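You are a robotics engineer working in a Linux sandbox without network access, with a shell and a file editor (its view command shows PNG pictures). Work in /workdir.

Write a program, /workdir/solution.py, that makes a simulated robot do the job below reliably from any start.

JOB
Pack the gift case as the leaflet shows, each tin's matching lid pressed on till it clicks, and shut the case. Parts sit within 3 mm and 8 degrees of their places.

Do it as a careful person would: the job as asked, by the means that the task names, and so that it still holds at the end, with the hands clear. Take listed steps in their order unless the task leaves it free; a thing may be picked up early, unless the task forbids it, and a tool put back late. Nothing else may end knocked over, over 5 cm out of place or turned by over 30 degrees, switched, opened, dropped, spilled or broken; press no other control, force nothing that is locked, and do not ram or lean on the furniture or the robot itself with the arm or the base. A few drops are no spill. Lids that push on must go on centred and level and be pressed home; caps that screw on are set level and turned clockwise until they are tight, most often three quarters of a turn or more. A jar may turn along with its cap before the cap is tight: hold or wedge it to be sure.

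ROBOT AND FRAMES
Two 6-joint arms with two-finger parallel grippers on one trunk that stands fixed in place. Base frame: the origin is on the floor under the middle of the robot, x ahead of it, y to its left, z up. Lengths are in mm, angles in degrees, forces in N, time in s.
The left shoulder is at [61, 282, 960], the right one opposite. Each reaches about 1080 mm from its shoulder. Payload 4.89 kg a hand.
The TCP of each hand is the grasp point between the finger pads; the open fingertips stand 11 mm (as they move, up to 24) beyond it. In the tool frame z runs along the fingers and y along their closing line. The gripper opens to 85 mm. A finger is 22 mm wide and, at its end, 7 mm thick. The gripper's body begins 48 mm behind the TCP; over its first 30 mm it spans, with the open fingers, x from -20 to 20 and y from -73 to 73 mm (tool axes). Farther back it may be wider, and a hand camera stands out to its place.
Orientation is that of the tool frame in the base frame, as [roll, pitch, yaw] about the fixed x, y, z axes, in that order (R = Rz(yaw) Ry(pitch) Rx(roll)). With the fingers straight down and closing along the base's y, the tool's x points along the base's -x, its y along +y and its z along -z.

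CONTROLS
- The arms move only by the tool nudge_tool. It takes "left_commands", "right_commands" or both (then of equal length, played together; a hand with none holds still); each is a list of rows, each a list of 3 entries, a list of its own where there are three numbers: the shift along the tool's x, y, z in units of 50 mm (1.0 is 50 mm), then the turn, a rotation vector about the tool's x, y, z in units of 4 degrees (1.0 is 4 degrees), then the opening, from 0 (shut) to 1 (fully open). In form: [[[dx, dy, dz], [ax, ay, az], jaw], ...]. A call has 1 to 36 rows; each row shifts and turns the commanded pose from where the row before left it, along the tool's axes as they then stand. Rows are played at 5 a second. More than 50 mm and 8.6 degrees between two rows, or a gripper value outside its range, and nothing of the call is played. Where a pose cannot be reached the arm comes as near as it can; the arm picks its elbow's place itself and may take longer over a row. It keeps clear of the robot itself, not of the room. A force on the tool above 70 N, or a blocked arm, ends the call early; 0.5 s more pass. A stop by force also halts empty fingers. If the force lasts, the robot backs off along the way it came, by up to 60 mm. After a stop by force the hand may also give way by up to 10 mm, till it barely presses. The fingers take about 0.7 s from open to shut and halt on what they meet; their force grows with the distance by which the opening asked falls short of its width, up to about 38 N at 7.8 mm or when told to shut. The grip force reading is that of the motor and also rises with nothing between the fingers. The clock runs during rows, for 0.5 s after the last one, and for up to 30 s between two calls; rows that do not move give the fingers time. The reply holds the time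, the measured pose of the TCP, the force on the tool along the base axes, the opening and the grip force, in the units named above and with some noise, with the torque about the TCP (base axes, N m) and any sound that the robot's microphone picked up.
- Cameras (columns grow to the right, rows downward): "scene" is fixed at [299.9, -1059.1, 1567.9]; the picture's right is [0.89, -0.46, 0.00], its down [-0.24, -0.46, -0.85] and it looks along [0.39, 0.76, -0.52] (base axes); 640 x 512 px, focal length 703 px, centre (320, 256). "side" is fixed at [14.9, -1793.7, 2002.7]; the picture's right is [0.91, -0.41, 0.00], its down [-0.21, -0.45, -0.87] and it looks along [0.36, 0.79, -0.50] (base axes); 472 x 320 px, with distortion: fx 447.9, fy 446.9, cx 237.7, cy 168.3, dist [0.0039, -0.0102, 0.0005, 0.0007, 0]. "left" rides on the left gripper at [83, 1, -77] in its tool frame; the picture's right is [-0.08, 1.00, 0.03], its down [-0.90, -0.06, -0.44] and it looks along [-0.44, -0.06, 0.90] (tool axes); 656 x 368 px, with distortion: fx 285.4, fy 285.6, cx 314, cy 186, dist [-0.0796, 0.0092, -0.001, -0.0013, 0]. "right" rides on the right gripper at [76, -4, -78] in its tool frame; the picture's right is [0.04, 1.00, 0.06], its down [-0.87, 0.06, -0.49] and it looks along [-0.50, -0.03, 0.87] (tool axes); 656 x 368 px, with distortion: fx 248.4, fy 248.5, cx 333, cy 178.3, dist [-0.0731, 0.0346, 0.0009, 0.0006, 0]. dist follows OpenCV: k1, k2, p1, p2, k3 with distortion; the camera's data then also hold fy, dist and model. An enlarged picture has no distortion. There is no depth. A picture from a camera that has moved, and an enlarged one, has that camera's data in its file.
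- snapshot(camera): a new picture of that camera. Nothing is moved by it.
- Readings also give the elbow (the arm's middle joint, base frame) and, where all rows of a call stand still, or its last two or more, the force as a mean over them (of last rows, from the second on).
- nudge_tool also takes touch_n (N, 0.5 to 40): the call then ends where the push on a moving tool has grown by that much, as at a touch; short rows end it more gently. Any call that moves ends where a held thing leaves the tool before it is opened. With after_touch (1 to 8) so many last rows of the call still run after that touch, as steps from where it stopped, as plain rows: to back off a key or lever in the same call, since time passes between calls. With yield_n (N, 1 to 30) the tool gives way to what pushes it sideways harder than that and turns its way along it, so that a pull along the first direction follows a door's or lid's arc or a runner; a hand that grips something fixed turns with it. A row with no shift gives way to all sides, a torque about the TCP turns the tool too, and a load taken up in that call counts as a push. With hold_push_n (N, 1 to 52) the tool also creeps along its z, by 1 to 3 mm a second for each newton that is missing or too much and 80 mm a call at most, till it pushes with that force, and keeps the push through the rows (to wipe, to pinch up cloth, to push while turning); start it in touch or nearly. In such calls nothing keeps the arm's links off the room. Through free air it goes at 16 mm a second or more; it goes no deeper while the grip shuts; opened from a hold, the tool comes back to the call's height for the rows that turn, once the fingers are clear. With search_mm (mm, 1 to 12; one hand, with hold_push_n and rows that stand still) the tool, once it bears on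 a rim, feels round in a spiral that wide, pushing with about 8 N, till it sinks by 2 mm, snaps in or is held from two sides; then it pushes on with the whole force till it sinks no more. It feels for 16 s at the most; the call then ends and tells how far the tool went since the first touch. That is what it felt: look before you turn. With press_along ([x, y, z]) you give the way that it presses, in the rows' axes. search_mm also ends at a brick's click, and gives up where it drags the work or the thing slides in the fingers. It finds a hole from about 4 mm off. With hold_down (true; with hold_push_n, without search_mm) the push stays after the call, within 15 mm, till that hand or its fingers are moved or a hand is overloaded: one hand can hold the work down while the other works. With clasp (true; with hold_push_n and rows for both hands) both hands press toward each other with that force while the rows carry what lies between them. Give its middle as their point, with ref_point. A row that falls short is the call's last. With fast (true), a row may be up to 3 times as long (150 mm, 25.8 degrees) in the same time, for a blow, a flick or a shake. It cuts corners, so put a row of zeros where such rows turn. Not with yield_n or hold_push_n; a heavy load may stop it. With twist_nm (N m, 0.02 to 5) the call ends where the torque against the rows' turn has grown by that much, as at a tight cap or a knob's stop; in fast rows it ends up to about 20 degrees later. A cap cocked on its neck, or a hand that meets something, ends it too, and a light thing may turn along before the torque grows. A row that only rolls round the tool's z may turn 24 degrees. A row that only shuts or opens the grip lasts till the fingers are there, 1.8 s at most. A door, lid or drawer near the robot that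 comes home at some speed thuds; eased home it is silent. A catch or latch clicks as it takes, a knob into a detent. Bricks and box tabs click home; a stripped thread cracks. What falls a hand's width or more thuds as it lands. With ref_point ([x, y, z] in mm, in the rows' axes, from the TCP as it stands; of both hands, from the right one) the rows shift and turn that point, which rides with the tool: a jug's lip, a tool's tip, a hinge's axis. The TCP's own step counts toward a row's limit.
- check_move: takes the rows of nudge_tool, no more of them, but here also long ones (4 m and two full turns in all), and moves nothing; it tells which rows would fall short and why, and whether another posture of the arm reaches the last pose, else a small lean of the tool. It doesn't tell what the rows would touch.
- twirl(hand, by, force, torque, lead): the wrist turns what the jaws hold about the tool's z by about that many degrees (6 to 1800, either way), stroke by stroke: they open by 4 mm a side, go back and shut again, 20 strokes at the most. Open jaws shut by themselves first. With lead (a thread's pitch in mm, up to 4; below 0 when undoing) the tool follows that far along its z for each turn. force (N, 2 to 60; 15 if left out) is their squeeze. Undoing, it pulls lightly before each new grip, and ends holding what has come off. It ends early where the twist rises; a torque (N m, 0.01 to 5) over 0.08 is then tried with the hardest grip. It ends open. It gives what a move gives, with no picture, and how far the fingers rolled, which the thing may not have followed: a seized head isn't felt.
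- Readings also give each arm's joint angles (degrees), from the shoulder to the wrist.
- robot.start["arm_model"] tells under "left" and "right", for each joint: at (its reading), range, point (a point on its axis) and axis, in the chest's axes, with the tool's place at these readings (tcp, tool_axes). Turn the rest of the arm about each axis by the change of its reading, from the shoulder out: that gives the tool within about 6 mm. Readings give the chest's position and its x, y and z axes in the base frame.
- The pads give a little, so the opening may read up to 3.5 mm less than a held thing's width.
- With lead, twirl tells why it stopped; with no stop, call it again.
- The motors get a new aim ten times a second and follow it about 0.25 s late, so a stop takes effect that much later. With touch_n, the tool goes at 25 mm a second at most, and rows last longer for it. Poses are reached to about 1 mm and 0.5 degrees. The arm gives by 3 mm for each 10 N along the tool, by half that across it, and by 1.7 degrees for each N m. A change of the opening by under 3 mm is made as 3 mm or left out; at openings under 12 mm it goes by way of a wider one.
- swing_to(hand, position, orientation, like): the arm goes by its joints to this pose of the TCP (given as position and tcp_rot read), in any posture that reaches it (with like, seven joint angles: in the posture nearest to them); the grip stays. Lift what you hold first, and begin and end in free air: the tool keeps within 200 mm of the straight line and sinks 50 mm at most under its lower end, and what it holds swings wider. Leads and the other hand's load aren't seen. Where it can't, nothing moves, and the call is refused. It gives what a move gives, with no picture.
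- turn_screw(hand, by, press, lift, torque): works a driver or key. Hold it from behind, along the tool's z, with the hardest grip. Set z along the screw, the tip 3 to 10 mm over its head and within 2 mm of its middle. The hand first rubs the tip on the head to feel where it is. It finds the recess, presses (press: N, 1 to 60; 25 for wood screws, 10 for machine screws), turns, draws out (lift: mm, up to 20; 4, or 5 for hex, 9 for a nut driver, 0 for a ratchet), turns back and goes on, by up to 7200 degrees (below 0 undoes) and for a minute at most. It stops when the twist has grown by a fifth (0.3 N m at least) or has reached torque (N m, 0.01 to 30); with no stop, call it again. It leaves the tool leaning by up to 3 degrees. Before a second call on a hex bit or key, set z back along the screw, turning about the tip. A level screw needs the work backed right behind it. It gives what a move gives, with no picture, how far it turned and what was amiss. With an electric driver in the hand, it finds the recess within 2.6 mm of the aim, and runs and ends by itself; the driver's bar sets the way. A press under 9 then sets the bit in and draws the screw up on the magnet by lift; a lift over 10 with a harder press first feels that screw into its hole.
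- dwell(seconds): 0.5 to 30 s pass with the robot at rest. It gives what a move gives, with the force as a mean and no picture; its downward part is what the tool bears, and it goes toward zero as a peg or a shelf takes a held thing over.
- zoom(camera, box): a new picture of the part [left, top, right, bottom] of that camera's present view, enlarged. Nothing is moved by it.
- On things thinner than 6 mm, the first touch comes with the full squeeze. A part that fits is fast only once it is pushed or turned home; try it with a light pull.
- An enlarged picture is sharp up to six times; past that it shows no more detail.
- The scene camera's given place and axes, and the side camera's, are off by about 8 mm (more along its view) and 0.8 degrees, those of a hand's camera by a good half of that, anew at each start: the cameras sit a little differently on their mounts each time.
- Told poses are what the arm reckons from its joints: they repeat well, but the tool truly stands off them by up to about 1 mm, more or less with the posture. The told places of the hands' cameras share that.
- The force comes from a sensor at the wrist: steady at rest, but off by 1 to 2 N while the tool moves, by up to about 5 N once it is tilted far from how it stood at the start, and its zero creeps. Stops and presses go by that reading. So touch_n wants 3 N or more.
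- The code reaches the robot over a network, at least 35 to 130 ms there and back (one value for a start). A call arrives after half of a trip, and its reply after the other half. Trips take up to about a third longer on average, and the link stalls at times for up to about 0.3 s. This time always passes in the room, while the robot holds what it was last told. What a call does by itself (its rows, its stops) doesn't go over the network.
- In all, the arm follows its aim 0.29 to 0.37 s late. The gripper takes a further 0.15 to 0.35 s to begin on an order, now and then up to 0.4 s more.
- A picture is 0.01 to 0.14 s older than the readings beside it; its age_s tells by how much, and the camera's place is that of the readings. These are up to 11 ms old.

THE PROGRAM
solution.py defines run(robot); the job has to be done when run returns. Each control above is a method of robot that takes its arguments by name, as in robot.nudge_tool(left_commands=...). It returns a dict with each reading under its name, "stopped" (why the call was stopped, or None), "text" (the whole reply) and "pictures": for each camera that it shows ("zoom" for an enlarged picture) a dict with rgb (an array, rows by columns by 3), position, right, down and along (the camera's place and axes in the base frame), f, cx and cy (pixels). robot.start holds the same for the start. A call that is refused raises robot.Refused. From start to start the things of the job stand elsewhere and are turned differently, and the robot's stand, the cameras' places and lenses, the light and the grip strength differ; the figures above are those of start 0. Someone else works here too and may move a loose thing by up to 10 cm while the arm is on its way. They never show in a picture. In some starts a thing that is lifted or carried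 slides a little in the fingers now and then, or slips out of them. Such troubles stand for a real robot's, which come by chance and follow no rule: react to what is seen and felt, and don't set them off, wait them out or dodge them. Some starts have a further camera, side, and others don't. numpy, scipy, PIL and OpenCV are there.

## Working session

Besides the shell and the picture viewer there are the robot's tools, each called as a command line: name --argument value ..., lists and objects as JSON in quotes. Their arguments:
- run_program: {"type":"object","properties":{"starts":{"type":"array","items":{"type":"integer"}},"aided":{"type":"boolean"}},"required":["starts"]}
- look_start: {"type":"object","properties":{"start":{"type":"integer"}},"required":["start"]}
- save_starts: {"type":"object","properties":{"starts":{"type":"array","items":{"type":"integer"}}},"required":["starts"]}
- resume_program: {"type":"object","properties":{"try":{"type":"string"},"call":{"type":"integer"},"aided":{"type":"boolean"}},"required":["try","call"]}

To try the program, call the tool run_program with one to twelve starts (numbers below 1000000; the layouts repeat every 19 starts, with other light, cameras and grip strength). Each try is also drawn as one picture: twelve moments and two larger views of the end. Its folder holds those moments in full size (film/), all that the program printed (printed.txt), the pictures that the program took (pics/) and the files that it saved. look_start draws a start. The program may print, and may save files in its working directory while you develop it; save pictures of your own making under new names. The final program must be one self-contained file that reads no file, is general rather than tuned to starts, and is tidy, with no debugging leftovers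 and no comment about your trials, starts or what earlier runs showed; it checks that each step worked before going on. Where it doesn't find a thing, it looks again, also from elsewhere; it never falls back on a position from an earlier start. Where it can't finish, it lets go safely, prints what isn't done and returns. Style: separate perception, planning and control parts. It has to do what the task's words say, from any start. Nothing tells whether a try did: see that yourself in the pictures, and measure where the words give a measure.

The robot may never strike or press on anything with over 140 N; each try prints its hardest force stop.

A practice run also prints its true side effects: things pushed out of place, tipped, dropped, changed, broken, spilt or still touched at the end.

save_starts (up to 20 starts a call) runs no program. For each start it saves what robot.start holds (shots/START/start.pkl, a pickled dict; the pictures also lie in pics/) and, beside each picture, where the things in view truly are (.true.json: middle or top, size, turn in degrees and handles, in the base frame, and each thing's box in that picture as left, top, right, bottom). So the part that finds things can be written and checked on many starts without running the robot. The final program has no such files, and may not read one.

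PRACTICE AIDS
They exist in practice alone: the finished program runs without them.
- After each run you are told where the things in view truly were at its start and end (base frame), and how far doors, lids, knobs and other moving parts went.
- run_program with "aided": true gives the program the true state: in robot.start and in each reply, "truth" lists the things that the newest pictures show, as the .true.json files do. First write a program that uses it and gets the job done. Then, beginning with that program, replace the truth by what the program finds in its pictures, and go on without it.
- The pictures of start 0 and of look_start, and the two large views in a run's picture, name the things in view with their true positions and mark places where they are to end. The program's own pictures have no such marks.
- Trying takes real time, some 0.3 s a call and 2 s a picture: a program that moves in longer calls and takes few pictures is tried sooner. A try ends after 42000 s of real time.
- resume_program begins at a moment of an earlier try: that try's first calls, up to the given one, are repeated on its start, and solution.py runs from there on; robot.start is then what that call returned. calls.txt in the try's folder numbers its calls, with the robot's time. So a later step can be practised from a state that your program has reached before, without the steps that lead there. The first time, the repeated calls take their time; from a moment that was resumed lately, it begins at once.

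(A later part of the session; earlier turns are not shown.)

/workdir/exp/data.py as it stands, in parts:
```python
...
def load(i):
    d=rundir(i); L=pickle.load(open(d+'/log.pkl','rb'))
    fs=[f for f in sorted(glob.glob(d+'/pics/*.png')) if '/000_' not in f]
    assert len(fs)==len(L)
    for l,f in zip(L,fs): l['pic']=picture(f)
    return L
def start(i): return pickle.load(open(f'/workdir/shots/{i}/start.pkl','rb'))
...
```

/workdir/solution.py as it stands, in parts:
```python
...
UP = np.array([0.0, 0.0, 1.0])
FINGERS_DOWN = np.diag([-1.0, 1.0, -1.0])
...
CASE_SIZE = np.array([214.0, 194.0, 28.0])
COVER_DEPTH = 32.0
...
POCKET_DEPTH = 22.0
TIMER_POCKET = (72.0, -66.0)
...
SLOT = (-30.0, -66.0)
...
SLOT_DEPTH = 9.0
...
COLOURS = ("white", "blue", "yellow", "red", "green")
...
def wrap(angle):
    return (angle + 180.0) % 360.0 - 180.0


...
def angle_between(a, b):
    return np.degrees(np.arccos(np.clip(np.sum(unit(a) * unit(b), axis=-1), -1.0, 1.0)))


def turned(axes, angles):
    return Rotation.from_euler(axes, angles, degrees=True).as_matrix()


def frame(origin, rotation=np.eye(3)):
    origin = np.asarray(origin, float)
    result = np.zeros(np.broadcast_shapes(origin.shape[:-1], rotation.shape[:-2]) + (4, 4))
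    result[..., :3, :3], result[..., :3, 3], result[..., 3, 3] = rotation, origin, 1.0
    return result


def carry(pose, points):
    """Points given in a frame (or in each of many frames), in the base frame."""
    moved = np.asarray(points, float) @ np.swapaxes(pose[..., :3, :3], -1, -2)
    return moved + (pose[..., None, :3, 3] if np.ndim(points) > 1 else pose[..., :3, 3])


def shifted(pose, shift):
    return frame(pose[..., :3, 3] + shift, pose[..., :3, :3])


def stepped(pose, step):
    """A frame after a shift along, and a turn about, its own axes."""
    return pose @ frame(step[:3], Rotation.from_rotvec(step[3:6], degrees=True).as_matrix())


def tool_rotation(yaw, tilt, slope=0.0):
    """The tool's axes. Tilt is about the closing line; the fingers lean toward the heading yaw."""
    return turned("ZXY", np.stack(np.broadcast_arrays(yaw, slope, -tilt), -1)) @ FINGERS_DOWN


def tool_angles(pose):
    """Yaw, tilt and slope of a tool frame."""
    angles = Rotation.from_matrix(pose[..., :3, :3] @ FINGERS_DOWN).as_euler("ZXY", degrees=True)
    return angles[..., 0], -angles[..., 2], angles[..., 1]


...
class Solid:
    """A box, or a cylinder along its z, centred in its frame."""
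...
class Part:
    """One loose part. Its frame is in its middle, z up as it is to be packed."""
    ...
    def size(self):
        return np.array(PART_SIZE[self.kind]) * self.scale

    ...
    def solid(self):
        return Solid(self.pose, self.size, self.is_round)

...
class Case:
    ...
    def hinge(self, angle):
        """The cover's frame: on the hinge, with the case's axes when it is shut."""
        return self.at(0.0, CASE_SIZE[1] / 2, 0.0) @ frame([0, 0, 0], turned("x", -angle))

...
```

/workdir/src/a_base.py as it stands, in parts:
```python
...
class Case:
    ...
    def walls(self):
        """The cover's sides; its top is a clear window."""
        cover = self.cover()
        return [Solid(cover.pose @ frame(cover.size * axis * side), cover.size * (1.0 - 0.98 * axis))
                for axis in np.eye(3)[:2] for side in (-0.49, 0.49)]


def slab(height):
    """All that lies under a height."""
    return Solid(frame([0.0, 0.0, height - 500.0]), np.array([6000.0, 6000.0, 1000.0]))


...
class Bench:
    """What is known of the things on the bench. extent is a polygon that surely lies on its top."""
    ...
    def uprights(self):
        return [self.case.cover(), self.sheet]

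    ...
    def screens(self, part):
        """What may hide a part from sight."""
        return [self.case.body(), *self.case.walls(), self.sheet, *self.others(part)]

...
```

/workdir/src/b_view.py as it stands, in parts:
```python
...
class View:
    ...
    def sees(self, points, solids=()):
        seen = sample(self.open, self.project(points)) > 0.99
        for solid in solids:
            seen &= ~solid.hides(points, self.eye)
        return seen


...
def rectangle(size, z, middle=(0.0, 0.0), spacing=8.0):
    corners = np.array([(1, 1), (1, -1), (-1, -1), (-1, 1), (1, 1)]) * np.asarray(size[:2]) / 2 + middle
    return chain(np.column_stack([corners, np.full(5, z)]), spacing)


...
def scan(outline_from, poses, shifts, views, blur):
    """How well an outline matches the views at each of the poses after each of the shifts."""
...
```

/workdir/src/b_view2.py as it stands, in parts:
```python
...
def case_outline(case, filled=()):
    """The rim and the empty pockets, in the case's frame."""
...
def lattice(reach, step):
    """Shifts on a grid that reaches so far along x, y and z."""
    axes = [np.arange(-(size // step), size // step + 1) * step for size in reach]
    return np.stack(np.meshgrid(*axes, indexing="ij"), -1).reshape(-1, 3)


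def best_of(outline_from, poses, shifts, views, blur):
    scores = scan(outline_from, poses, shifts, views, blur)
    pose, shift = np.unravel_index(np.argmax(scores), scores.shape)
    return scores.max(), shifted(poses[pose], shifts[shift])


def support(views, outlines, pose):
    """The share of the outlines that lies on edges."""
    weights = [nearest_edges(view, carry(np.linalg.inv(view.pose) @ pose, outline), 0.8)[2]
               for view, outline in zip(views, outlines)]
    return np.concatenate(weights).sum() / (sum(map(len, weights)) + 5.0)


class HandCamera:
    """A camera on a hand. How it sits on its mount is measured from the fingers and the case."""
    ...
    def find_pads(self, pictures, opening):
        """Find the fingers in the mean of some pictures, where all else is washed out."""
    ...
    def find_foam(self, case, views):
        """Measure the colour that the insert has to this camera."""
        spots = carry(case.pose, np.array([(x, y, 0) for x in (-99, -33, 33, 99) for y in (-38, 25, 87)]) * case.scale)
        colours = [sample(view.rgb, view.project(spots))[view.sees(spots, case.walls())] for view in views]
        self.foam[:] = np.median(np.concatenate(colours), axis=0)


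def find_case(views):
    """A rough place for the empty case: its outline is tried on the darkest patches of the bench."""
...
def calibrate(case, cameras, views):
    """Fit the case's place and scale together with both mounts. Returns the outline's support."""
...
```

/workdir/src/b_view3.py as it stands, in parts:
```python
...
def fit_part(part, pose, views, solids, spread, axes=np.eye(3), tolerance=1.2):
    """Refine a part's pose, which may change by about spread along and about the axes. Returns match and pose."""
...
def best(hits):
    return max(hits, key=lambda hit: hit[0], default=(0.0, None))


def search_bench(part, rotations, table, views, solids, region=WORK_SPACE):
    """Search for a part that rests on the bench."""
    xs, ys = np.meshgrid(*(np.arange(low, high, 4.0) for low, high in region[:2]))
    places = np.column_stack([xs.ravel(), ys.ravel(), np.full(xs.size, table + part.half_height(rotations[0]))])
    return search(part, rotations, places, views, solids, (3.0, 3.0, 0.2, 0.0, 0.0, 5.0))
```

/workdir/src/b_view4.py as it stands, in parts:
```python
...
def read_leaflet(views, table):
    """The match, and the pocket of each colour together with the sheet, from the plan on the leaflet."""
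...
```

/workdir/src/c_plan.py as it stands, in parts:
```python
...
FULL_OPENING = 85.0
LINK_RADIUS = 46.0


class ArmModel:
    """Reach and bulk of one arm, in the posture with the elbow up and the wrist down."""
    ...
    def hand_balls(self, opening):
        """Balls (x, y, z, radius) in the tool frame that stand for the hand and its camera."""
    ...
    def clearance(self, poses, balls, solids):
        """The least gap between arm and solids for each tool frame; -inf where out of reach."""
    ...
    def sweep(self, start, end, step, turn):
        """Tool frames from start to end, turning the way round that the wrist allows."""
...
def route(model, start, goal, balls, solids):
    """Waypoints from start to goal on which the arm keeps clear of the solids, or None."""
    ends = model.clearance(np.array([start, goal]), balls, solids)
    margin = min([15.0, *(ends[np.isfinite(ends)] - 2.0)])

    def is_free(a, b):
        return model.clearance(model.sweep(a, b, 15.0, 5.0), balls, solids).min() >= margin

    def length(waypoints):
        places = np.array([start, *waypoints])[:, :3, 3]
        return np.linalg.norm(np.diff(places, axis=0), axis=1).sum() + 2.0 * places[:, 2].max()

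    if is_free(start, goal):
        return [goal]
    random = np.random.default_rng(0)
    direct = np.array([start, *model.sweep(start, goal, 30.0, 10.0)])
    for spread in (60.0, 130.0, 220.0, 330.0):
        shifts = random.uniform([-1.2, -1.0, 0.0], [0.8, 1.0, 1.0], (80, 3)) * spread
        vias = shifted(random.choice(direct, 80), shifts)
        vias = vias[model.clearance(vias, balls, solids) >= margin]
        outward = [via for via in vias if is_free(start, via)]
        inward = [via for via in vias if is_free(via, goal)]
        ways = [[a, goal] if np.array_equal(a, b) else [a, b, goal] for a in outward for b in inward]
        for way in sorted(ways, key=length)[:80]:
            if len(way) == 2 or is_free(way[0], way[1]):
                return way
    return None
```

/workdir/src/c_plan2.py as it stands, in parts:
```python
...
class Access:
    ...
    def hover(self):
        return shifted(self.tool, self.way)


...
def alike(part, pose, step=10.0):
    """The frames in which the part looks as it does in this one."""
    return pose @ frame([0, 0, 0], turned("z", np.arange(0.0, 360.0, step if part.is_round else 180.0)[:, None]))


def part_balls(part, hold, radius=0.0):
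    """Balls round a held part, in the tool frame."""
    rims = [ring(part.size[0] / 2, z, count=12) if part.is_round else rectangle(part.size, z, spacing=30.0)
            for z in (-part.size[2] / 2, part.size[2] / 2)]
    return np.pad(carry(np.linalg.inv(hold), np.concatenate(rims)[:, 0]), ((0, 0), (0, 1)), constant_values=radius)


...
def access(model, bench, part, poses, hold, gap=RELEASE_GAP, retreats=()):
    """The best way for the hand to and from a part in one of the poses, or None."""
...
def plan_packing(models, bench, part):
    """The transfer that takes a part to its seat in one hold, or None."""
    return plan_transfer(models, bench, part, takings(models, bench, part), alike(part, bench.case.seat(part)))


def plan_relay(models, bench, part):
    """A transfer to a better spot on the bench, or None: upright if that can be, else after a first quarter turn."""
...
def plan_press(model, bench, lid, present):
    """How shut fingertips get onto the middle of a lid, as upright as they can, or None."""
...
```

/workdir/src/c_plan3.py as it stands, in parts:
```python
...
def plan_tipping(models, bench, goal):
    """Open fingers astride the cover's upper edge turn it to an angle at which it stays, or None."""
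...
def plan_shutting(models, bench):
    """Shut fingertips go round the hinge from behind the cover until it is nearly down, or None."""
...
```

```bash
cd /workdir && python - <<'EOF'
s=open('src/c_plan.py').read()
old=s[s.index("    ends = model.clearance(np.array([start, goal]), balls, solids)"):s.index("    def length(waypoints):")]
new='''    ends = np.array([start, goal])
    end_gaps = np.nan_to_num(model.clearance(ends, balls, solids), neginf=0.0)

    def are_clear(poses):
        away = np.linalg.norm(poses[:, None, :3, 3] - ends[:, :3, 3], axis=2)
        margins = np.minimum((end_gaps - 2.0 + 0.1 * away).min(1), ROUTE_MARGIN)
        return (model.clearance(poses, balls, solids) >= margins) | (away.min(1) < 1.0)

    def is_free(a, b):
        return are_clear(model.sweep(a, b, 15.0, 5.0)).all()

'''
s=s.replace(old,new).replace("vias = vias[model.clearance(vias, balls, solids) >= margin]","vias = vias[are_clear(vias)]")
s=s.replace("LINK_RADIUS = 46.0\n","LINK_RADIUS = 46.0\nROUTE_MARGIN = 20.0\n")
s=s.replace(" | (away.min(1) < 1.0)","").replace("return (model.clearance(poses, balls, solids) >= margins)","return model.clearance(poses, balls, solids) >= margins")
open('src/c_plan.py','w').write(s)
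EOF
cat > src/b_view5.py <<'EOF'
# The match from which a thing counts as found in a search, and as still there where it is expected.
FOUND = 0.36
PRESENT = 0.3
ON_ITS_BASE = (3.0, 3.0, 0.2, 0.0, 0.0, 5.0)


def cover_angle(case, views):
    """How far the cover stands open."""
    rims = np.concatenate([rectangle(CASE_SIZE, z, (0.0, -CASE_SIZE[1] / 2)) for z in (0.0, COVER_DEPTH)]) * case.scale
    angles = np.arange(20.0, 135.0, 0.5)
    hinges = np.array([case.hinge(angle) for angle in angles])
    return angles[np.argmax(scan(lambda eye: rims, hinges, np.zeros((1, 3)), views, 1.5))]


def refit_case(bench, views, solids, reach, turn):
    """The support and the pose of the case, which may have moved by reach and turn."""
    case = bench.case
    packed = [part for part in bench.parts if part.packed]
    outline = case_outline(case, [part.pocket for part in packed])
    turns = case.pose @ frame([0, 0, 0], turned("z", np.arange(-turn, turn + 0.1, 2.0)[:, None]))
    step = min(4.0, reach / 4.0)
    _, pose = best_of(lambda eye: outline, turns, lattice((reach, reach, 0.0), step), views, step / 2)
    moved = pose @ np.linalg.inv(case.pose)
    solids = [*solids, *(replace(solid, pose=moved @ solid.pose) for solid in [*case.walls(), *map(Part.solid, packed)])]
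    outlines = [outline[view.sees(carry(pose, outline.mean(1)), solids)] for view in views]
    to_cameras = np.linalg.inv([view.pose for view in views]) @ pose
    pose = stepped(pose, fit(views, outlines, lambda step: stepped(to_cameras, step),
                             np.array([3.0, 3.0, 0.2, 0.0, 0.0, 1.0]), step))
    return support(views, outlines, pose), pose


def measure_hold(part, tool, hold, view):
    """The match and the hold of a part that may have slid and turned between the pads."""
    pitches = [stepped(tool, [0.0, 0.0, 0.0, 0.0, pitch, 0.0]) for pitch in (0.0, -10.0, 10.0)]
    match, pose = best(fit_part(part, pitched @ np.linalg.inv(hold), [view], [], (5.0, 0.3, 5.0, 0.2, 6.0, 0.2), tool[:3, :3])
                       for pitched in pitches)
    return match, np.linalg.inv(pose) @ tool


def standing_rotations(part):
    return turned("z", np.arange(0.0, 1.0 if part.is_round else 180.0, 6.0)[:, None])


EOF
cat > src/d_control.py <<'EOF'
# =============================================================================
# Control
# =============================================================================

TOUCH_FORCE = 6.0
FULL_SQUEEZE = 8.5


class Trouble(Exception):
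    """A step did not work out."""


def apart(a, b):
    return np.linalg.norm(a[:3, 3] - b[:3, 3])


class Arm:
    """One arm with its hand and its camera. While it has a load, hold is the tool's frame in the load's."""

    def __init__(self, robot, side):
        self.robot, self.side, self.reading = robot, side, robot.start
        self.jaw = min(1.0, self.opening / FULL_OPENING)
        self.sounds = ""
        self.load = self.hold = None
        self.camera = HandCamera(robot.start["pictures"][side], self.pose)
        self.model = ArmModel(robot.start["arm_model"][side], np.array(robot.start["chest position"]), self.camera.told)

    @property
    def pose(self):
        return frame(self.reading[self.side + "_position"], turned("xyz", self.reading[self.side + "_tcp_rot"]))

    @property
    def opening(self):
        return self.reading[self.side + "_opening"]

    def balls(self):
        hand = self.model.hand_balls(self.opening)
        return np.vstack([hand, part_balls(self.load, self.hold)]) if self.load else hand

    def picture(self):
        return self.robot.snapshot(camera=self.side)["pictures"][self.side]

    def look(self):
        return self.camera.view(self.picture(), self.opening)

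    def play(self, poses, **options):
        """Go through the tool frames, one a row. Returns why the move was stopped, or None."""
        rows = []
        for before, after in zip([self.pose, *poses], poses):
            step = np.linalg.inv(before) @ after
            turn = Rotation.from_matrix(step[:3, :3]).as_rotvec(degrees=True)
            rows.append([(step[:3, 3] / 50.0).tolist(), (turn / 4.0).tolist(), self.jaw])
        for first in range(0, len(rows), 36):
            self.reading = self.robot.nudge_tool(**{self.side + "_commands": rows[first:first + 36]}, **options)
            self.sounds += str(self.reading.get("heard", ""))
            stopped = self.reading["stopped"]
            if self.load and ("left the tool" in str(stopped) or not self.grips(self.load)):
                self.load.pose, self.load = self.pose @ np.linalg.inv(self.hold), None
                raise Trouble("it slipped out of the fingers")
            if stopped:
                return stopped
        return None

    def move(self, *waypoints):
        """Go along straight lines through the waypoints, with a soft start and end."""
        step = 25.0 if self.load else 40.0
        poses = [self.pose]
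        for waypoint in waypoints:
            poses += list(self.model.sweep(poses[-1], waypoint, step, 6.0))
        poses[-1:] = self.model.sweep(poses[-2], poses[-1], step / 2, 3.0)
        poses[1:2] = self.model.sweep(poses[0], poses[1], step / 2, 3.0)
        if self.play(poses[1:] + poses[-1:]) or self.settle(poses[-1], 2.5) > 8.0:
            raise Trouble("the arm did not get where it was to go")

    def settle(self, pose, tolerance):
        """Make up for what the arm is off a pose. Returns what is left."""
        for _ in range(4):
            if apart(self.pose, pose) < tolerance or self.play([*self.model.sweep(self.pose, pose, 15.0, 3.0), pose]):
                break
        return apart(self.pose, pose)

    def feel(self, pose, step=5.0):
        """Go slowly toward a pose. Returns whether something was met on the way."""
        return bool(self.play([*self.model.sweep(self.pose, pose, step, 1.5), pose], touch_n=TOUCH_FORCE))

    def push_down(self, force):
        self.play([self.pose] * 4, hold_push_n=force, press_along=(-self.pose[2, :3]).tolist())

    def set_opening(self, width):
        if abs(width - self.jaw * FULL_OPENING) > 0.5:
            self.jaw = float(np.clip(width / FULL_OPENING, 0.0, 1.0))
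            self.play([self.pose] * 2)

    def grips(self, part):
        return -5.0 < self.opening - part.size[1] < 2.5

    def grip(self, part, hold):
        self.set_opening(part.size[1] - FULL_SQUEEZE)
        if not self.grips(part):
            raise Trouble("the fingers did not get hold of it")
        self.load, self.hold = part, hold

    def release(self):
        part, self.load = self.load, None
        part.pose = self.pose @ np.linalg.inv(self.hold)
        self.set_opening(part.size[1] + 2 * RELEASE_GAP)


EOF
cat > src/e_job.py <<'EOF'
# =============================================================================
# The job
# =============================================================================

SIDES = {"left": 1.0, "right": -1.0}
HIGH = 1080.0
PARKING = (450.0, 480.0, 0.0)
# Places to look from, as x, y on the arm's own side, and tilt.
OVERVIEW = [(540.0, 450.0, 0.0), (790.0, 450.0, 0.0), (790.0, 150.0, 0.0), (540.0, 150.0, 0.0)]
OUTLOOK = [(720.0, 620.0, 25.0), (720.0, 350.0, 25.0), (720.0, 40.0, 25.0)]
PUSHES = (22.0, 36.0, 52.0)


def high_pose(side, x, y, tilt):
    return frame([x, y * SIDES[side], HIGH], tool_rotation(0.0, tilt))


class Job:
    """Both arms at the bench."""

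    def __init__(self, robot):
        self.arms = {side: Arm(robot, side) for side in SIDES}
        self.models = {side: arm.model for side, arm in self.arms.items()}
        self.bench = None
        self.is_shut = False

    # Moving and looking

    def travel(self, arm, pose):
        if apart(arm.pose, pose) < 3.0 and np.abs(arm.pose - pose)[:3, :3].max() < 0.03:
            return
        way = [pose]
        if self.bench:
            solids = [slab(self.bench.skyline + 6.0 - ROUTE_MARGIN), *self.bench.uprights()]
            way = route(arm.model, arm.pose, pose, arm.balls(), solids)
        if not way:
            raise Trouble("the arm has no free way")
        arm.move(*way)

    def park(self, arm):
        self.travel(arm, high_pose(arm.side, *PARKING))

    def go(self, arm, pose):
        """Take one arm to a pose, with the other out of its way."""
        for other in self.arms.values():
            if other is not arm:
                self.park(other)
        self.travel(arm, pose)

    def pictures_from(self, arm, places):
        pictures = []
        for place in places:
            self.go(arm, high_pose(arm.side, *place))
            pictures.append(arm.picture())
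        return pictures

    def views_from(self, places):
        return [arm.camera.view(picture, arm.opening)
                for arm in self.arms.values() for picture in self.pictures_from(arm, places)]

    # Finding things

    def survey(self):
        """Find the case, read the leaflet and find the parts."""
        for arm in self.arms.values():
            arm.set_opening(FULL_OPENING)
            arm.move(frame([*arm.pose[:2, 3], HIGH], FINGERS_DOWN))
        case, views = self.measure_case()
        match, reading = read_leaflet(views, case.table)
        if match < 0.6:
            views += self.views_from(OUTLOOK)
            match, reading = read_leaflet(views, case.table)
        if match < 0.3:
            raise Trouble("the leaflet could not be read")
        pockets, sheet = reading
        parts = [Part(kind, colour, case.scale, pockets[colour]) for kind in ("tin", "lid") for colour in COLOURS]
        parts += [Part("scoop", "wooden", case.scale, SLOT), Part("timer", "wooden", case.scale, TIMER_POCKET),
                  Part("infuser", "steel", case.scale, pockets["steel"])]
        bench = self.bench = Bench(case, sheet, parts)
        for part in sorted(parts, key=lambda part: (part.colour == "white", part.colour not in INKS)):
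            match, pose = search_bench(part, standing_rotations(part), case.table, views, bench.screens(part))
            if match > FOUND:
                part.pose = pose
        corners = carry(case.pose, rectangle(CASE_SIZE * case.scale, 0.0)[:, 0])
        places = np.vstack([corners, *(part.pose[:3, 3] for part in parts if part.pose is not None)])
        bench.extent = cv2.convexHull(places[:, :2].astype(np.float32))

    def measure_case(self):
        """Find the case, and with it how the cameras sit and see. Returns the case and the views."""
        pictures = {arm: [] for arm in self.arms.values()}
        for places in (OVERVIEW, OUTLOOK):
            views = {}
            for arm in pictures:
                pictures[arm] += self.pictures_from(arm, places)
                arm.camera.find_pads(pictures[arm], arm.opening)
                views[arm] = [arm.camera.view(picture, arm.opening) for picture in pictures[arm]]
            all_views = sum(views.values(), [])
            case = find_case(all_views)
            if calibrate(case, [arm.camera for arm in views], all_views) > 0.6:
                case.cover_angle = cover_angle(case, all_views)
                for arm in views:
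                    arm.camera.find_foam(case, views[arm])
                return case, all_views
        raise Trouble("the case was not found")

    def check_case(self, arm, view):
        held = Solid(arm.pose @ np.linalg.inv(arm.hold), arm.load.size + 3.0, arm.load.is_round)
        match, pose = refit_case(self.bench, [view], [held], 5.0, 0.0)
        if match < 0.45:
            raise Trouble("the case has moved")
        self.bench.case.pose = pose

    # Handling

    def take(self, part, plan):
        arm, pick = self.arms[plan.side], plan.pick
        arm.set_opening(pick.opening)
        self.go(arm, pick.hover)
        match, pose = fit_part(part, part.pose, [arm.look()], self.bench.screens(part), ON_ITS_BASE)
        if match < PRESENT:
            raise Trouble("it is not where it was")
        tool, part.pose = pose @ np.linalg.inv(part.pose) @ pick.tool, pose
        arm.settle(shifted(tool, pick.way), 1.2)
        if arm.feel(tool) and apart(arm.pose, tool) > 3.0:
            raise Trouble("the fingers met something on the way down")
        arm.grip(part, plan.hold)
        arm.move(shifted(arm.pose, pick.way))

    def set_down(self, arm, target, in_case):
        """Carry the load over its target, line it up by sight, lower it until it rests and let go."""
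        bench, part = self.bench, arm.load
        depth = {"lid": 10.0, "scoop": SLOT_DEPTH}.get(part.kind, POCKET_DEPTH) * part.scale * in_case
        for _ in range(5):
            place = access(arm.model, bench, part, alike(part, target), arm.hold)
            if not place:
                break
            self.go(arm, place.hover)
            target, view = place.tool @ np.linalg.inv(arm.hold), arm.look()
            match, arm.hold = measure_hold(part, arm.pose, arm.hold, view)
            if in_case:
                within = np.linalg.inv(bench.case.pose) @ target
                self.check_case(arm, view)
                target = bench.case.pose @ within
            tool = target @ arm.hold
            if apart(tool, place.tool) > 4.0 or angle_between(tool[:3, 2], place.tool[:3, 2]) > 4.0:
                continue
            if not arm.feel(shifted(tool, UP * (depth + 3.0))):
                arm.settle(shifted(tool, UP * (depth + 3.0)), 0.35)
                arm.feel(shifted(tool, -2.0 * UP), 2.5)
            if arm.pose[2, 3] < tool[2, 3] + 4.0:
                arm.release()
            arm.move(shifted(arm.pose, UP * (place.hover[2, 3] - arm.pose[2, 3])))
            if not arm.load:
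                part.pose = target
                return
        raise Trouble("it did not go into its place")

    def press_home(self, arm, lid):
        press = plan_press(arm.model, self.bench, lid, arm.pose)
        if not press:
            raise Trouble("it cannot be pressed")
        arm.set_opening(0.0)
        self.go(arm, press.hover)
        arm.feel(shifted(press.tool, -3.0 * UP), 3.0)
        for force in PUSHES:
            if "snap" not in arm.sounds:
                arm.push_down(force)
        arm.move(press.hover)
        if "snap" not in arm.sounds:
            raise Trouble("it did not click")

    def swing_cover(self, swing, opening):
        if not swing:
            raise Trouble("the cover is out of reach")
        arm = self.arms[swing.side]
        arm.set_opening(opening)
        self.go(arm, swing.tools[0])
        if arm.feel(swing.tools[1]):
            raise Trouble("the fingers met something on the way to the cover")
        arm.play(list(swing.tools[2:]))
        return arm

    def tip_cover(self, angle):
        arm = self.swing_cover(plan_tipping(self.models, self.bench, angle), FULL_OPENING)
        self.bench.case.cover_angle = angle
        arm.move(stepped(arm.pose, [0.0, 0.0, -50.0, 0.0, 0.0, 0.0]))

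    # The steps

    def pack(self, part):
        for _ in range(4):
            packing = plan_packing(self.models, self.bench, part)
            plan = packing or plan_relay(self.models, self.bench, part)
            if not plan:
                self.tip_cover(78.0)
                plan = plan_relay(self.models, self.bench, part)
            arm = self.arms[plan.side]
            self.take(part, plan)
            arm.sounds = ""
            self.set_down(arm, plan.target, bool(packing))
            if self.bench.case.cover_angle < 100.0:
                self.tip_cover(107.0)
            if packing:
                if part.kind == "lid":
                    self.press_home(arm, part)
                part.packed = True
                return

    def shut(self):
        swing = plan_shutting(self.models, self.bench)
        if not swing:
            self.tip_cover(78.0)
            swing = plan_shutting(self.models, self.bench)
        arm = self.swing_cover(swing, 0.0)
        arm.feel(shifted(arm.pose, -30.0 * UP), 3.0)
        arm.move(shifted(arm.pose, 100.0 * UP))
        self.bench.case.cover_angle = 0.0
        self.park(arm)


def run(robot):
    job = Job(robot)
    job.survey()
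    for part in job.bench.parts:
        job.pack(part)
    job.shut()
EOF
cat > exp/wrap.py <<'EOF'


# ---- dev logging (not part of the solution)
import pickle as _pk, time as _time, functools as _ft
np.set_printoptions(precision=1, suppress=True, linewidth=200)
_LOG = []; _EV = []; _S = dict(npic=0, ncall=0, job=None, truth=None)
def _log(*a): _LOG.append('%d/%d ' % (_S['ncall'], _S['npic']) + ' '.join('%.2f' % x if isinstance(x, float) else str(x) for x in a))
def _d(a, b):
    s = np.linalg.inv(a) @ b
    return np.r_[s[:3, 3], Rotation.from_matrix(s[:3, :3]).as_rotvec(degrees=True)]
def _after(owner, name, fn):
    old = owner[name] if isinstance(owner, dict) else getattr(owner, name)
    def new(*a, **k):
        r = old(*a, **k); fn(r, *a, **k); return r
    owner.__setitem__(name, new) if isinstance(owner, dict) else setattr(owner, name, new)
def _before(owner, name, fn):
    old = getattr(owner, name)
    def new(*a, **k):
        fn(*a, **k); return old(*a, **k)
    setattr(owner, name, new)
class _Robot:
    def __init__(self, r): self.r = r; self.start = r.start; self.Refused = r.Refused
    def snapshot(self, camera):
        r = self.r.snapshot(camera=camera); _S['npic'] += 1; _S['ncall'] += 1
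        job = _S['job']; arm = job.arms[camera]
        _EV.append(_pk.dumps(dict(call=_S['ncall'], side=camera, tool=arm.pose, opening=arm.opening, truth=r.get('truth'), load=arm.load and str(arm.load), hold=arm.hold,
            mount=arm.camera.mount, foam=arm.camera.foam, told=arm.camera.told, bench=job.bench and dict(case=vars(job.bench.case), sheet=vars(job.bench.sheet), parts=[vars(p) for p in job.bench.parts], extent=job.bench.extent))))
        return r
    def nudge_tool(self, **k):
        r = self.r.nudge_tool(**k); _S['ncall'] += 1
        side = 'left' if 'left_commands' in k else 'right'; rows = k.pop(side + '_commands')
        _log('   ', side[0], len(rows), *['%s=%s' % (a[:5], b) for a, b in k.items() if a != 'press_along'], np.array(r[side + '_position']), 'F', np.array(r[side + '_wrist_force']), 'w', r[side + '_opening'], (r['stopped'] or '')[:45], r.get('heard', ''))
        return r
_G = globals()
_after(Job, '__init__', lambda r, job, robot: _S.update(job=job))
_after(_G, 'calibrate', lambda r, case, *a: _log('calibrate', float(r), case.pose[:3, 3], case.scale))
_after(_G, 'cover_angle', lambda r, *a: _log('cover', float(r)))
_after(_G, 'read_leaflet', lambda r, *a: _log('leaflet', float(r[0])))
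_after(_G, 'search_bench', lambda r, part, *a: _log('search', part, float(r[0]), r[1] is not None and r[1][:3, 3]))
_after(_G, 'measure_hold', lambda r, part, tool, hold, view: _log('hold', part, float(r[0]), np.linalg.inv(r[1])[:3, 3] - np.linalg.inv(hold)[:3, 3], _d(r[1], hold)[3:]))
_after(_G, 'refit_case', lambda r, bench, *a: _log('case', float(r[0]), r[1][:3, 3] - bench.case.pose[:3, 3], '%.2f' % _d(bench.case.pose, r[1])[5]))
import sys as _sys
_after(_G, 'fit_part', lambda r, part, pose, *a, **k: _sys._getframe(2).f_code.co_name in dir(Job) and _log('seen', _sys._getframe(2).f_code.co_name, part, float(r[0]), r[1][:3, 3] - pose[:3, 3], _d(pose, r[1])[3:]))
_before(Job, 'take', lambda job, part, plan: _log('TAKE', part, plan.side, part.pose[:3, 3], np.array(tool_angles(plan.pick.tool)), 'way', plan.pick.way, 'to', plan.target[:3, 3], 'cost', round(plan.cost)))
_before(Trouble, '__init__', lambda e, *a: _log('TROUBLE', *a))
_run = run
def run(robot):
    t = _time.time()
    try: _run(_Robot(robot))
    finally:
        open('log.txt', 'w').write('\n'.join(_LOG) + '\n'); _pk.dump(_EV, open('ev.pkl', 'wb'))
        print('calls', _S['ncall'], 'pics', _S['npic'], 'real %.0f cpu %.0f' % (_time.time() - t, _time.process_time()))
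EOF
cat > build.sh <<'EOF'
#!/bin/bash
# build.sh -> clean solution; build.sh exp/wrap.py ... -> with dev additions
cd /workdir && cat src/*.py "$@" > solution.py && python -c "import solution" && wc -l solution.py
EOF
chmod +x build.sh; LC_ALL=C ls src; LC_ALL=C ./build.sh exp/wrap.py; sed -i 's/^cd /export LC_ALL=C; cd /' build.sh
```

```text
a_base.py
b_view.py
b_view2.py
b_view3.py
b_view4.py
b_view5.py
c_plan.py
c_plan2.py
c_plan3.py
d_control.py
e_job.py
1580 solution.py
```

run_program --starts '[9]' --aided true

```text
start 9: the program crashed; ended at 412 s after 193 calls; force stops 0; side effects: none; picture: runs/011_start9/film.png
truly, at the start (base frame, mm): gift case middle [833.0, 53.0, 744.0], turned 86.0 degrees; gift tin middle [791.0, 319.0, 752.0], turned 179.0 degrees; gift tin middle [720.0, 351.0, 752.0], turned -125.0 degrees; gift tin middle [726.0, 256.0, 752.0], turned 178.0 degrees; gift tin middle [974.0, 222.0, 752.0], turned 67.0 degrees; gift tin middle [872.0, 254.0, 752.0], turned 42.0 degrees; tea infuser middle [949.0, 421.0, 751.0], turned -179.0 degrees; sand timer middle [914.0, 314.0, 754.0], turned 151.0 degrees; bamboo scoop middle [914.0, -264.0, 739.0], turned -105.0 degrees; gift tin lid middle [651.0, -133.0, 736.0], turned 156.0 degrees; gift tin lid middle [914.0, -161.0, 736.0], turned -38.0 degrees; gift tin lid middle [736.0, -261.0, 736.0], turned 130.0 degrees; gift tin lid middle [619.0, -398.0, 736.0], turned 124.0 degrees; gift tin lid middle [754.0, -361.0, 736.0], turned 118.0 degrees; gift case lid middle [686.0, 64.0, 835.0], turned to 110.0 degrees (shut 0.0, open 110.0)
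truly, at the end (base frame, mm): gift case middle [833.0, 53.0, 744.0], turned 86.0 degrees; gift tin middle [774.0, -6.0, 758.0], turned 35.0 degrees; gift tin middle [779.0, 58.0, 758.0], turned 81.0 degrees; gift tin middle [783.0, 119.0, 758.0], turned 14.0 degrees; gift tin middle [836.0, -10.0, 758.0], turned 22.0 degrees; gift tin middle [840.0, 52.0, 758.0], turned 28.0 degrees; tea infuser middle [949.0, 421.0, 751.0], turned -179.0 degrees; sand timer middle [914.0, 314.0, 754.0], turned 151.0 degrees; bamboo scoop middle [914.0, -264.0, 739.0], turned -105.0 degrees; gift tin lid middle [690.0, -88.0, 736.0], turned 155.0 degrees; gift tin lid middle [779.0, 58.0, 777.0], turned 48.0 degrees; gift tin lid middle [783.0, 119.0, 777.0], turned 176.0 degrees; gift tin lid middle [836.0, -10.0, 777.0], turned 179.0 degrees; gift tin lid middle [840.0, 52.0, 777.0], turned 84.0 degrees; gift case lid middle [687.0, 64.0, 835.0], turned to 110.0 degrees (shut 0.0, open 110.0)
truly, parts that move: gift case lid turns from 0 (shut) to 110 (open) degrees: 110 at the start, 110 to 110 on the way, 110 at the end
calls 193 pics 27 real 454 cpu 24
Traceback (most recent call last):
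  File "solution.py", line 1577, in run
    try: _run(_Robot(robot))
         ~~~~^^^^^^^^^^^^^^^
  File "solution.py", line 1527, in run
    job.pack(part)
    ~~~~~~~~^^^^^^
  File "solution.py", line 1500, in pack
    self.take(part, plan)
    ~~~~~~~~~^^^^^^^^^^^^
  File "solution.py", line 1547, in new
    fn(*a, **k); return old(*a, **k)
                        ~~~^^^^^^^^^
  File "solution.py", line 1428, in take
    arm.grip(part, plan.hold)
    ~~~~~~~~^^^^^^^^^^^^^^^^^
  File "solution.py", line 1294, in grip
    raise Trouble("the fingers did not get hold of it")
<run_path>.Trouble: the fingers did not get hold of it
```

```bash
cd /workdir && grep -v '^[0-9/]*     ' runs/011_start9/log.txt | cut -c1-130; sed -n '/TAKE white tin/,/TAKE blue tin/p' runs/011_start9/log.txt | grep '     '| cut -c1-130;  sed -n '/TAKE red lid/,$p' runs/011_start9/log.txt | grep '     '| cut -c1-150
```

```text
20/8 calibrate 0.83 [833.7  53.1 756.7] 0.95
20/8 cover 110.00
20/8 leaflet 0.98
20/8 search blue tin 0.62 [975.2 222.1 752. ]
20/8 search yellow tin 0.64 [726.7 255.7 752. ]
20/8 search red tin 0.62 [720.5 351.1 751.9]
20/8 search green tin 0.58 [792.2 319.  751.8]
20/8 search blue lid 0.78 [ 619.6 -398.   736. ]
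20/8 search yellow lid 0.66 [ 736.8 -260.7  735.9]
20/8 search red lid 0.77 [ 915.2 -161.7  735.9]
20/8 search green lid 0.69 [ 651.3 -132.4  736. ]
20/8 search wooden scoop 0.45 [ 912.3 -263.7  738.7]
20/8 search wooden timer 0.53 [914.4 313.8 753.6]
20/8 search steel infuser 0.55 [949.6 421.8 751.1]
20/8 search white tin 0.57 [872.9 254.2 752.1]
20/8 search white lid 0.70 [ 754.4 -360.6  735.9]
20/8 TAKE white tin left [872.9 254.2 752.1] [ 0. -0.  0.] way [ 0.   0.  60.1] to [841.2  52.5 757.6] cost 20
24/9 seen take white tin 0.58 [-0.4  0.6 -0.1] [0.  0.  0.2]
30/10 hold white tin 0.56 [ 0.8  0.  -0.4] [-0.   0.3  0. ]
30/10 case 0.92 [-0.3  0.2 -0.2] 0.00
38/10 TAKE blue tin left [975.2 222.1 752. ] [-0.1  5.   0. ] way [-41.8   3.1  59.9] to [836.3  -9.7 757.4] cost 40
41/11 seen take blue tin 0.65 [ 0.   0.2 -0.1] [0. 0. 0.]
46/12 hold blue tin 0.67 [-0.4  0.1  0.7] [ 0.   0.2 -0. ]
46/12 case 0.86 [-0.1 -0.2 -0.3] -0.03
50/12 TAKE yellow tin left [726.7 255.7 752. ] [-10.   5.   0.] way [ 0.   0.  59.7] to [783.  119.7 757.1] cost 30
53/13 seen take yellow tin 0.68 [-0.1  0.7 -0. ] [ 0.   0.  -0.1]
59/14 hold yellow tin 0.68 [-0.   0.   0.5] [ 0.   0.3 -0. ]
59/14 case 0.87 [-0.5  0.8 -0.1] -0.02
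64/14 TAKE red tin left [720.5 351.1 751.9] [10. -0.  0.] way [ 0.   0.  59.7] to [777.9  58.  757. ] cost 44
67/15 seen take red tin 0.67 [ 0.2  0.4 -0.1] [0. 0. 0.]
72/16 hold red tin 0.65 [0.2 0.1 0.6] [ 0.1  0.2 -0. ]
72/16 case 0.87 [ 0.2 -0.2 -0.1] 0.03
80/16 TAKE green tin left [792.2 319.  751.8] [ 0. -0.  0.] way [ 0.   0.  59.6] to [773.5  -4.7 756.9] cost 44
83/17 seen take green tin 0.69 [-0.   0.2 -0.1] [0. 0. 0.]
88/18 hold green tin 0.65 [-1.   0.1 -0.1] [ 0.  -0.3 -0. ]
88/18 case 0.84 [-0.2 -0.2  0.2] -0.02
96/18 TAKE white lid right [ 754.4 -360.6  735.9] [-10.  -0.   0.] way [ 0.   0.  59.5] to [840.3  53.  775.1] cost 22
100/19 seen take white lid 0.66 [ 0.5 -0.3  0.1] [ 0.  0. -0.]
105/20 hold white lid 0.74 [ 0.8  0.1 -0.7] [-0. -0. -0.]
105/20 case 0.85 [ 1.3 -0.8  0.2] -0.04
120/20 TAKE blue lid right [ 619.6 -398.   736. ] [-10.  -0.   0.] way [ 0.   0.  59.7] to [837.  -10.3 775.3] cost 21
123/21 seen take blue lid 0.59 [ 0.3 -0.4  0. ] [0.  0.  0.1]
129/22 hold blue lid 0.80 [ 0.8  0.1 -1.2] [ 0.1 -0.1  0. ]
129/22 case 0.78 [-0.5 -0.   0.1] 0.05
142/22 TAKE yellow lid right [ 736.8 -260.7  735.9] [ 0. -0.  0.] way [ 0.   0.  59.8] to [783.3 119.3 775.4] cost 44
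145/23 seen take yellow lid 0.68 [ 0.3 -0.3  0.1] [ 0.  0. -0.]
150/24 hold yellow lid 0.70 [ 0.7 -0.1  0.6] [-0.   0.3  0. ]
150/24 case 0.81 [-0.1 -0.3  0.2] 0.01
164/24 TAKE red lid right [ 915.2 -161.7  735.9] [-50. -10.  -0.] way [ 0.  0. 60.] to [778.6  56.4 775.6] cost 55
167/25 seen take red lid 0.67 [-1.  -0.8  0. ] [ 0.   0.  -0.1]
173/26 hold red lid 0.78 [ 0.   0.1 -0.5] [ 0.  -0.4  0. ]
173/26 case 0.86 [-0.1  0.4  0. ] 0.01
187/26 TAKE green lid right [ 651.3 -132.4  736. ] [ 10. -10.   0.] way [ 0.  0. 60.] to [773.9  -5.7 775.6] cost 53
190/27 seen take green lid 0.68 [ 0.3 -0.6  0. ] [ 0.  0. -0.]
193/27 TROUBLE the fingers did not get hold of it
21/8     l 2 [ 450.4  479.2 1079. ] F [ 0.1  0.1 -0.2] w 60.50  
22/8     r 12 [ 449.8 -480.1 1079.3] F [-0.3  0.9 -0.4] w 85.10  
23/8     l 17 [872.5 252.5 837.9] F [ 0.3  0.  -0.1] w 60.50  
25/9     l 2 [872.6 255.5 838.3] F [ 0.2 -0.2  0. ] w 60.50  
26/9     l 14 touch=6.0 [873.1 255.4 777.1] F [ 0.1 -0.1  0.3] w 60.50  
27/9     l 2 [873.1 255.4 777.3] F [ 0.1 -0.1  0.4] w 43.20  
28/9     l 6 [872.7 255.4 837.5] F [ 0.3  0.  -0.9] w 43.20  
29/9     l 12 [840.9  52.3 837. ] F [ 0.1  0.4 -0.3] w 43.20  
31/10     l 8 touch=6.0 [842.3  52.7 806.6] F [ 0.2 -0.2 -0.3] w 43.20  
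32/10     l 2 [842.3  52.8 806.4] F [ 0.2 -0.4 -0.2] w 43.20  
33/10     l 2 [841.1  51.8 807.5] F [ 0.1  0.  -0.5] w 43.20  
34/10     l 2 [841.5  53.3 806.2] F [ 0.   0.1 -0.3] w 43.20  
35/10     l 2 [841.5  52.1 807. ] F [ 0.4  0.1 -0.7] w 43.20  
36/10     l 12 touch=6.0 [841.7  52.2 783.3] F [0.4 0.1 0.4] w 43.20 stopped in row 12 (left hand): the force on t 
37/10     l 2 [841.7  52.3 783.3] F [0.2 0.  0.4] w 50.00  
38/10     l 5 [841.6  52.2 838.2] F [ 0.1 -0.1 -0.4] w 50.00  
165/24     r 2 [782.9 118.5 830.2] F [0.1 0.2 0.3] w 65.20  
166/24     r 34 [ 916.2 -161.9  813.8] F [0.1 0.5 0.9] w 65.20  
168/25     r 2 [ 914.9 -163.   814.8] F [ 0.3 -0.1  0.8] w 65.20  
169/25     r 14 touch=6.0 [ 914.6 -162.8  754.3] F [ 0.6 -0.4  0.5] w 65.20  
170/25     r 2 [ 914.6 -162.8  754.5] F [ 0.6 -0.3  0.8] w 48.10  
171/25     r 6 [ 914.8 -162.7  813.6] F [0.  0.1 0.3] w 48.10  
172/25     r 18 [778.6  57.  825.2] F [ 0.6 -0.5  0.6] w 48.10  
174/26     r 5 touch=6.0 [780.3  56.9 806.5] F [ 0.8 -0.7  1.6] w 48.10  
175/26     r 2 [778.8  57.1 805.5] F [ 0.7 -0.2  0.7] w 48.10  
176/26     r 2 [779.6  57.8 806.4] F [0.7 0.1 0.5] w 48.10  
177/26     r 2 [778.7  56.9 806.4] F [ 1.1 -0.1  1.4] w 48.10  
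178/26     r 2 [780.1  56.9 806.4] F [ 0.7 -0.1  1.3] w 48.10  
179/26     r 7 touch=6.0 [779.5  58.1 796.2] F [ 0.6 -0.5  2.4] w 48.10 stopped in row 7 (right hand): the force on t 
180/26     r 2 [779.5  58.1 796.1] F [ 0.8 -0.4  1.3] w 54.70  
181/26     r 3 [779.5  58.1 824.1] F [0.5 0.2 1. ] w 54.70  
182/26     r 2 [779.5  58.1 823.9] F [0.5 0.  1. ] w 0.00  
183/26     r 20 [778.7  56.7 830.5] F [ 0.2 -0.3  0.6] w 0.00  
184/26     r 11 touch=6.0 [779.   56.7 807.6] F [0.7 0.1 2.2] w 0.00 stopped in row 11 (right hand): the force on  
185/26     r 4 hold_=22.0 [779.8  56.9 805.8] F [-2.5 -2.2 19.5] w 0.00  snap
186/26     r 3 [777.9  56.5 819.9] F [ 0.5 -0.3  0.5] w 0.00  
187/26     r 2 [778.3  57.2 830.3] F [0.1 0.3 0.4] w 0.00  
188/26     r 2 [778.3  57.2 830.2] F [0.1 0.1 0.4] w 64.40  
189/26     r 27 [ 651.6 -131.8  814.8] F [ 0.6 -0.7  0.7] w 64.40  
191/27     r 2 [ 652.7 -133.4  815. ] F [ 0.1 -0.4  1.3] w 64.40  
192/27     r 14 touch=6.0 [ 652.7 -132.7  754.2] F [ 1.1 -0.5  2. ] w 64.40  
193/27     r 2 [ 652.7 -132.6  754.7] F [0.3 0.8 2.5] w 40.90  
```

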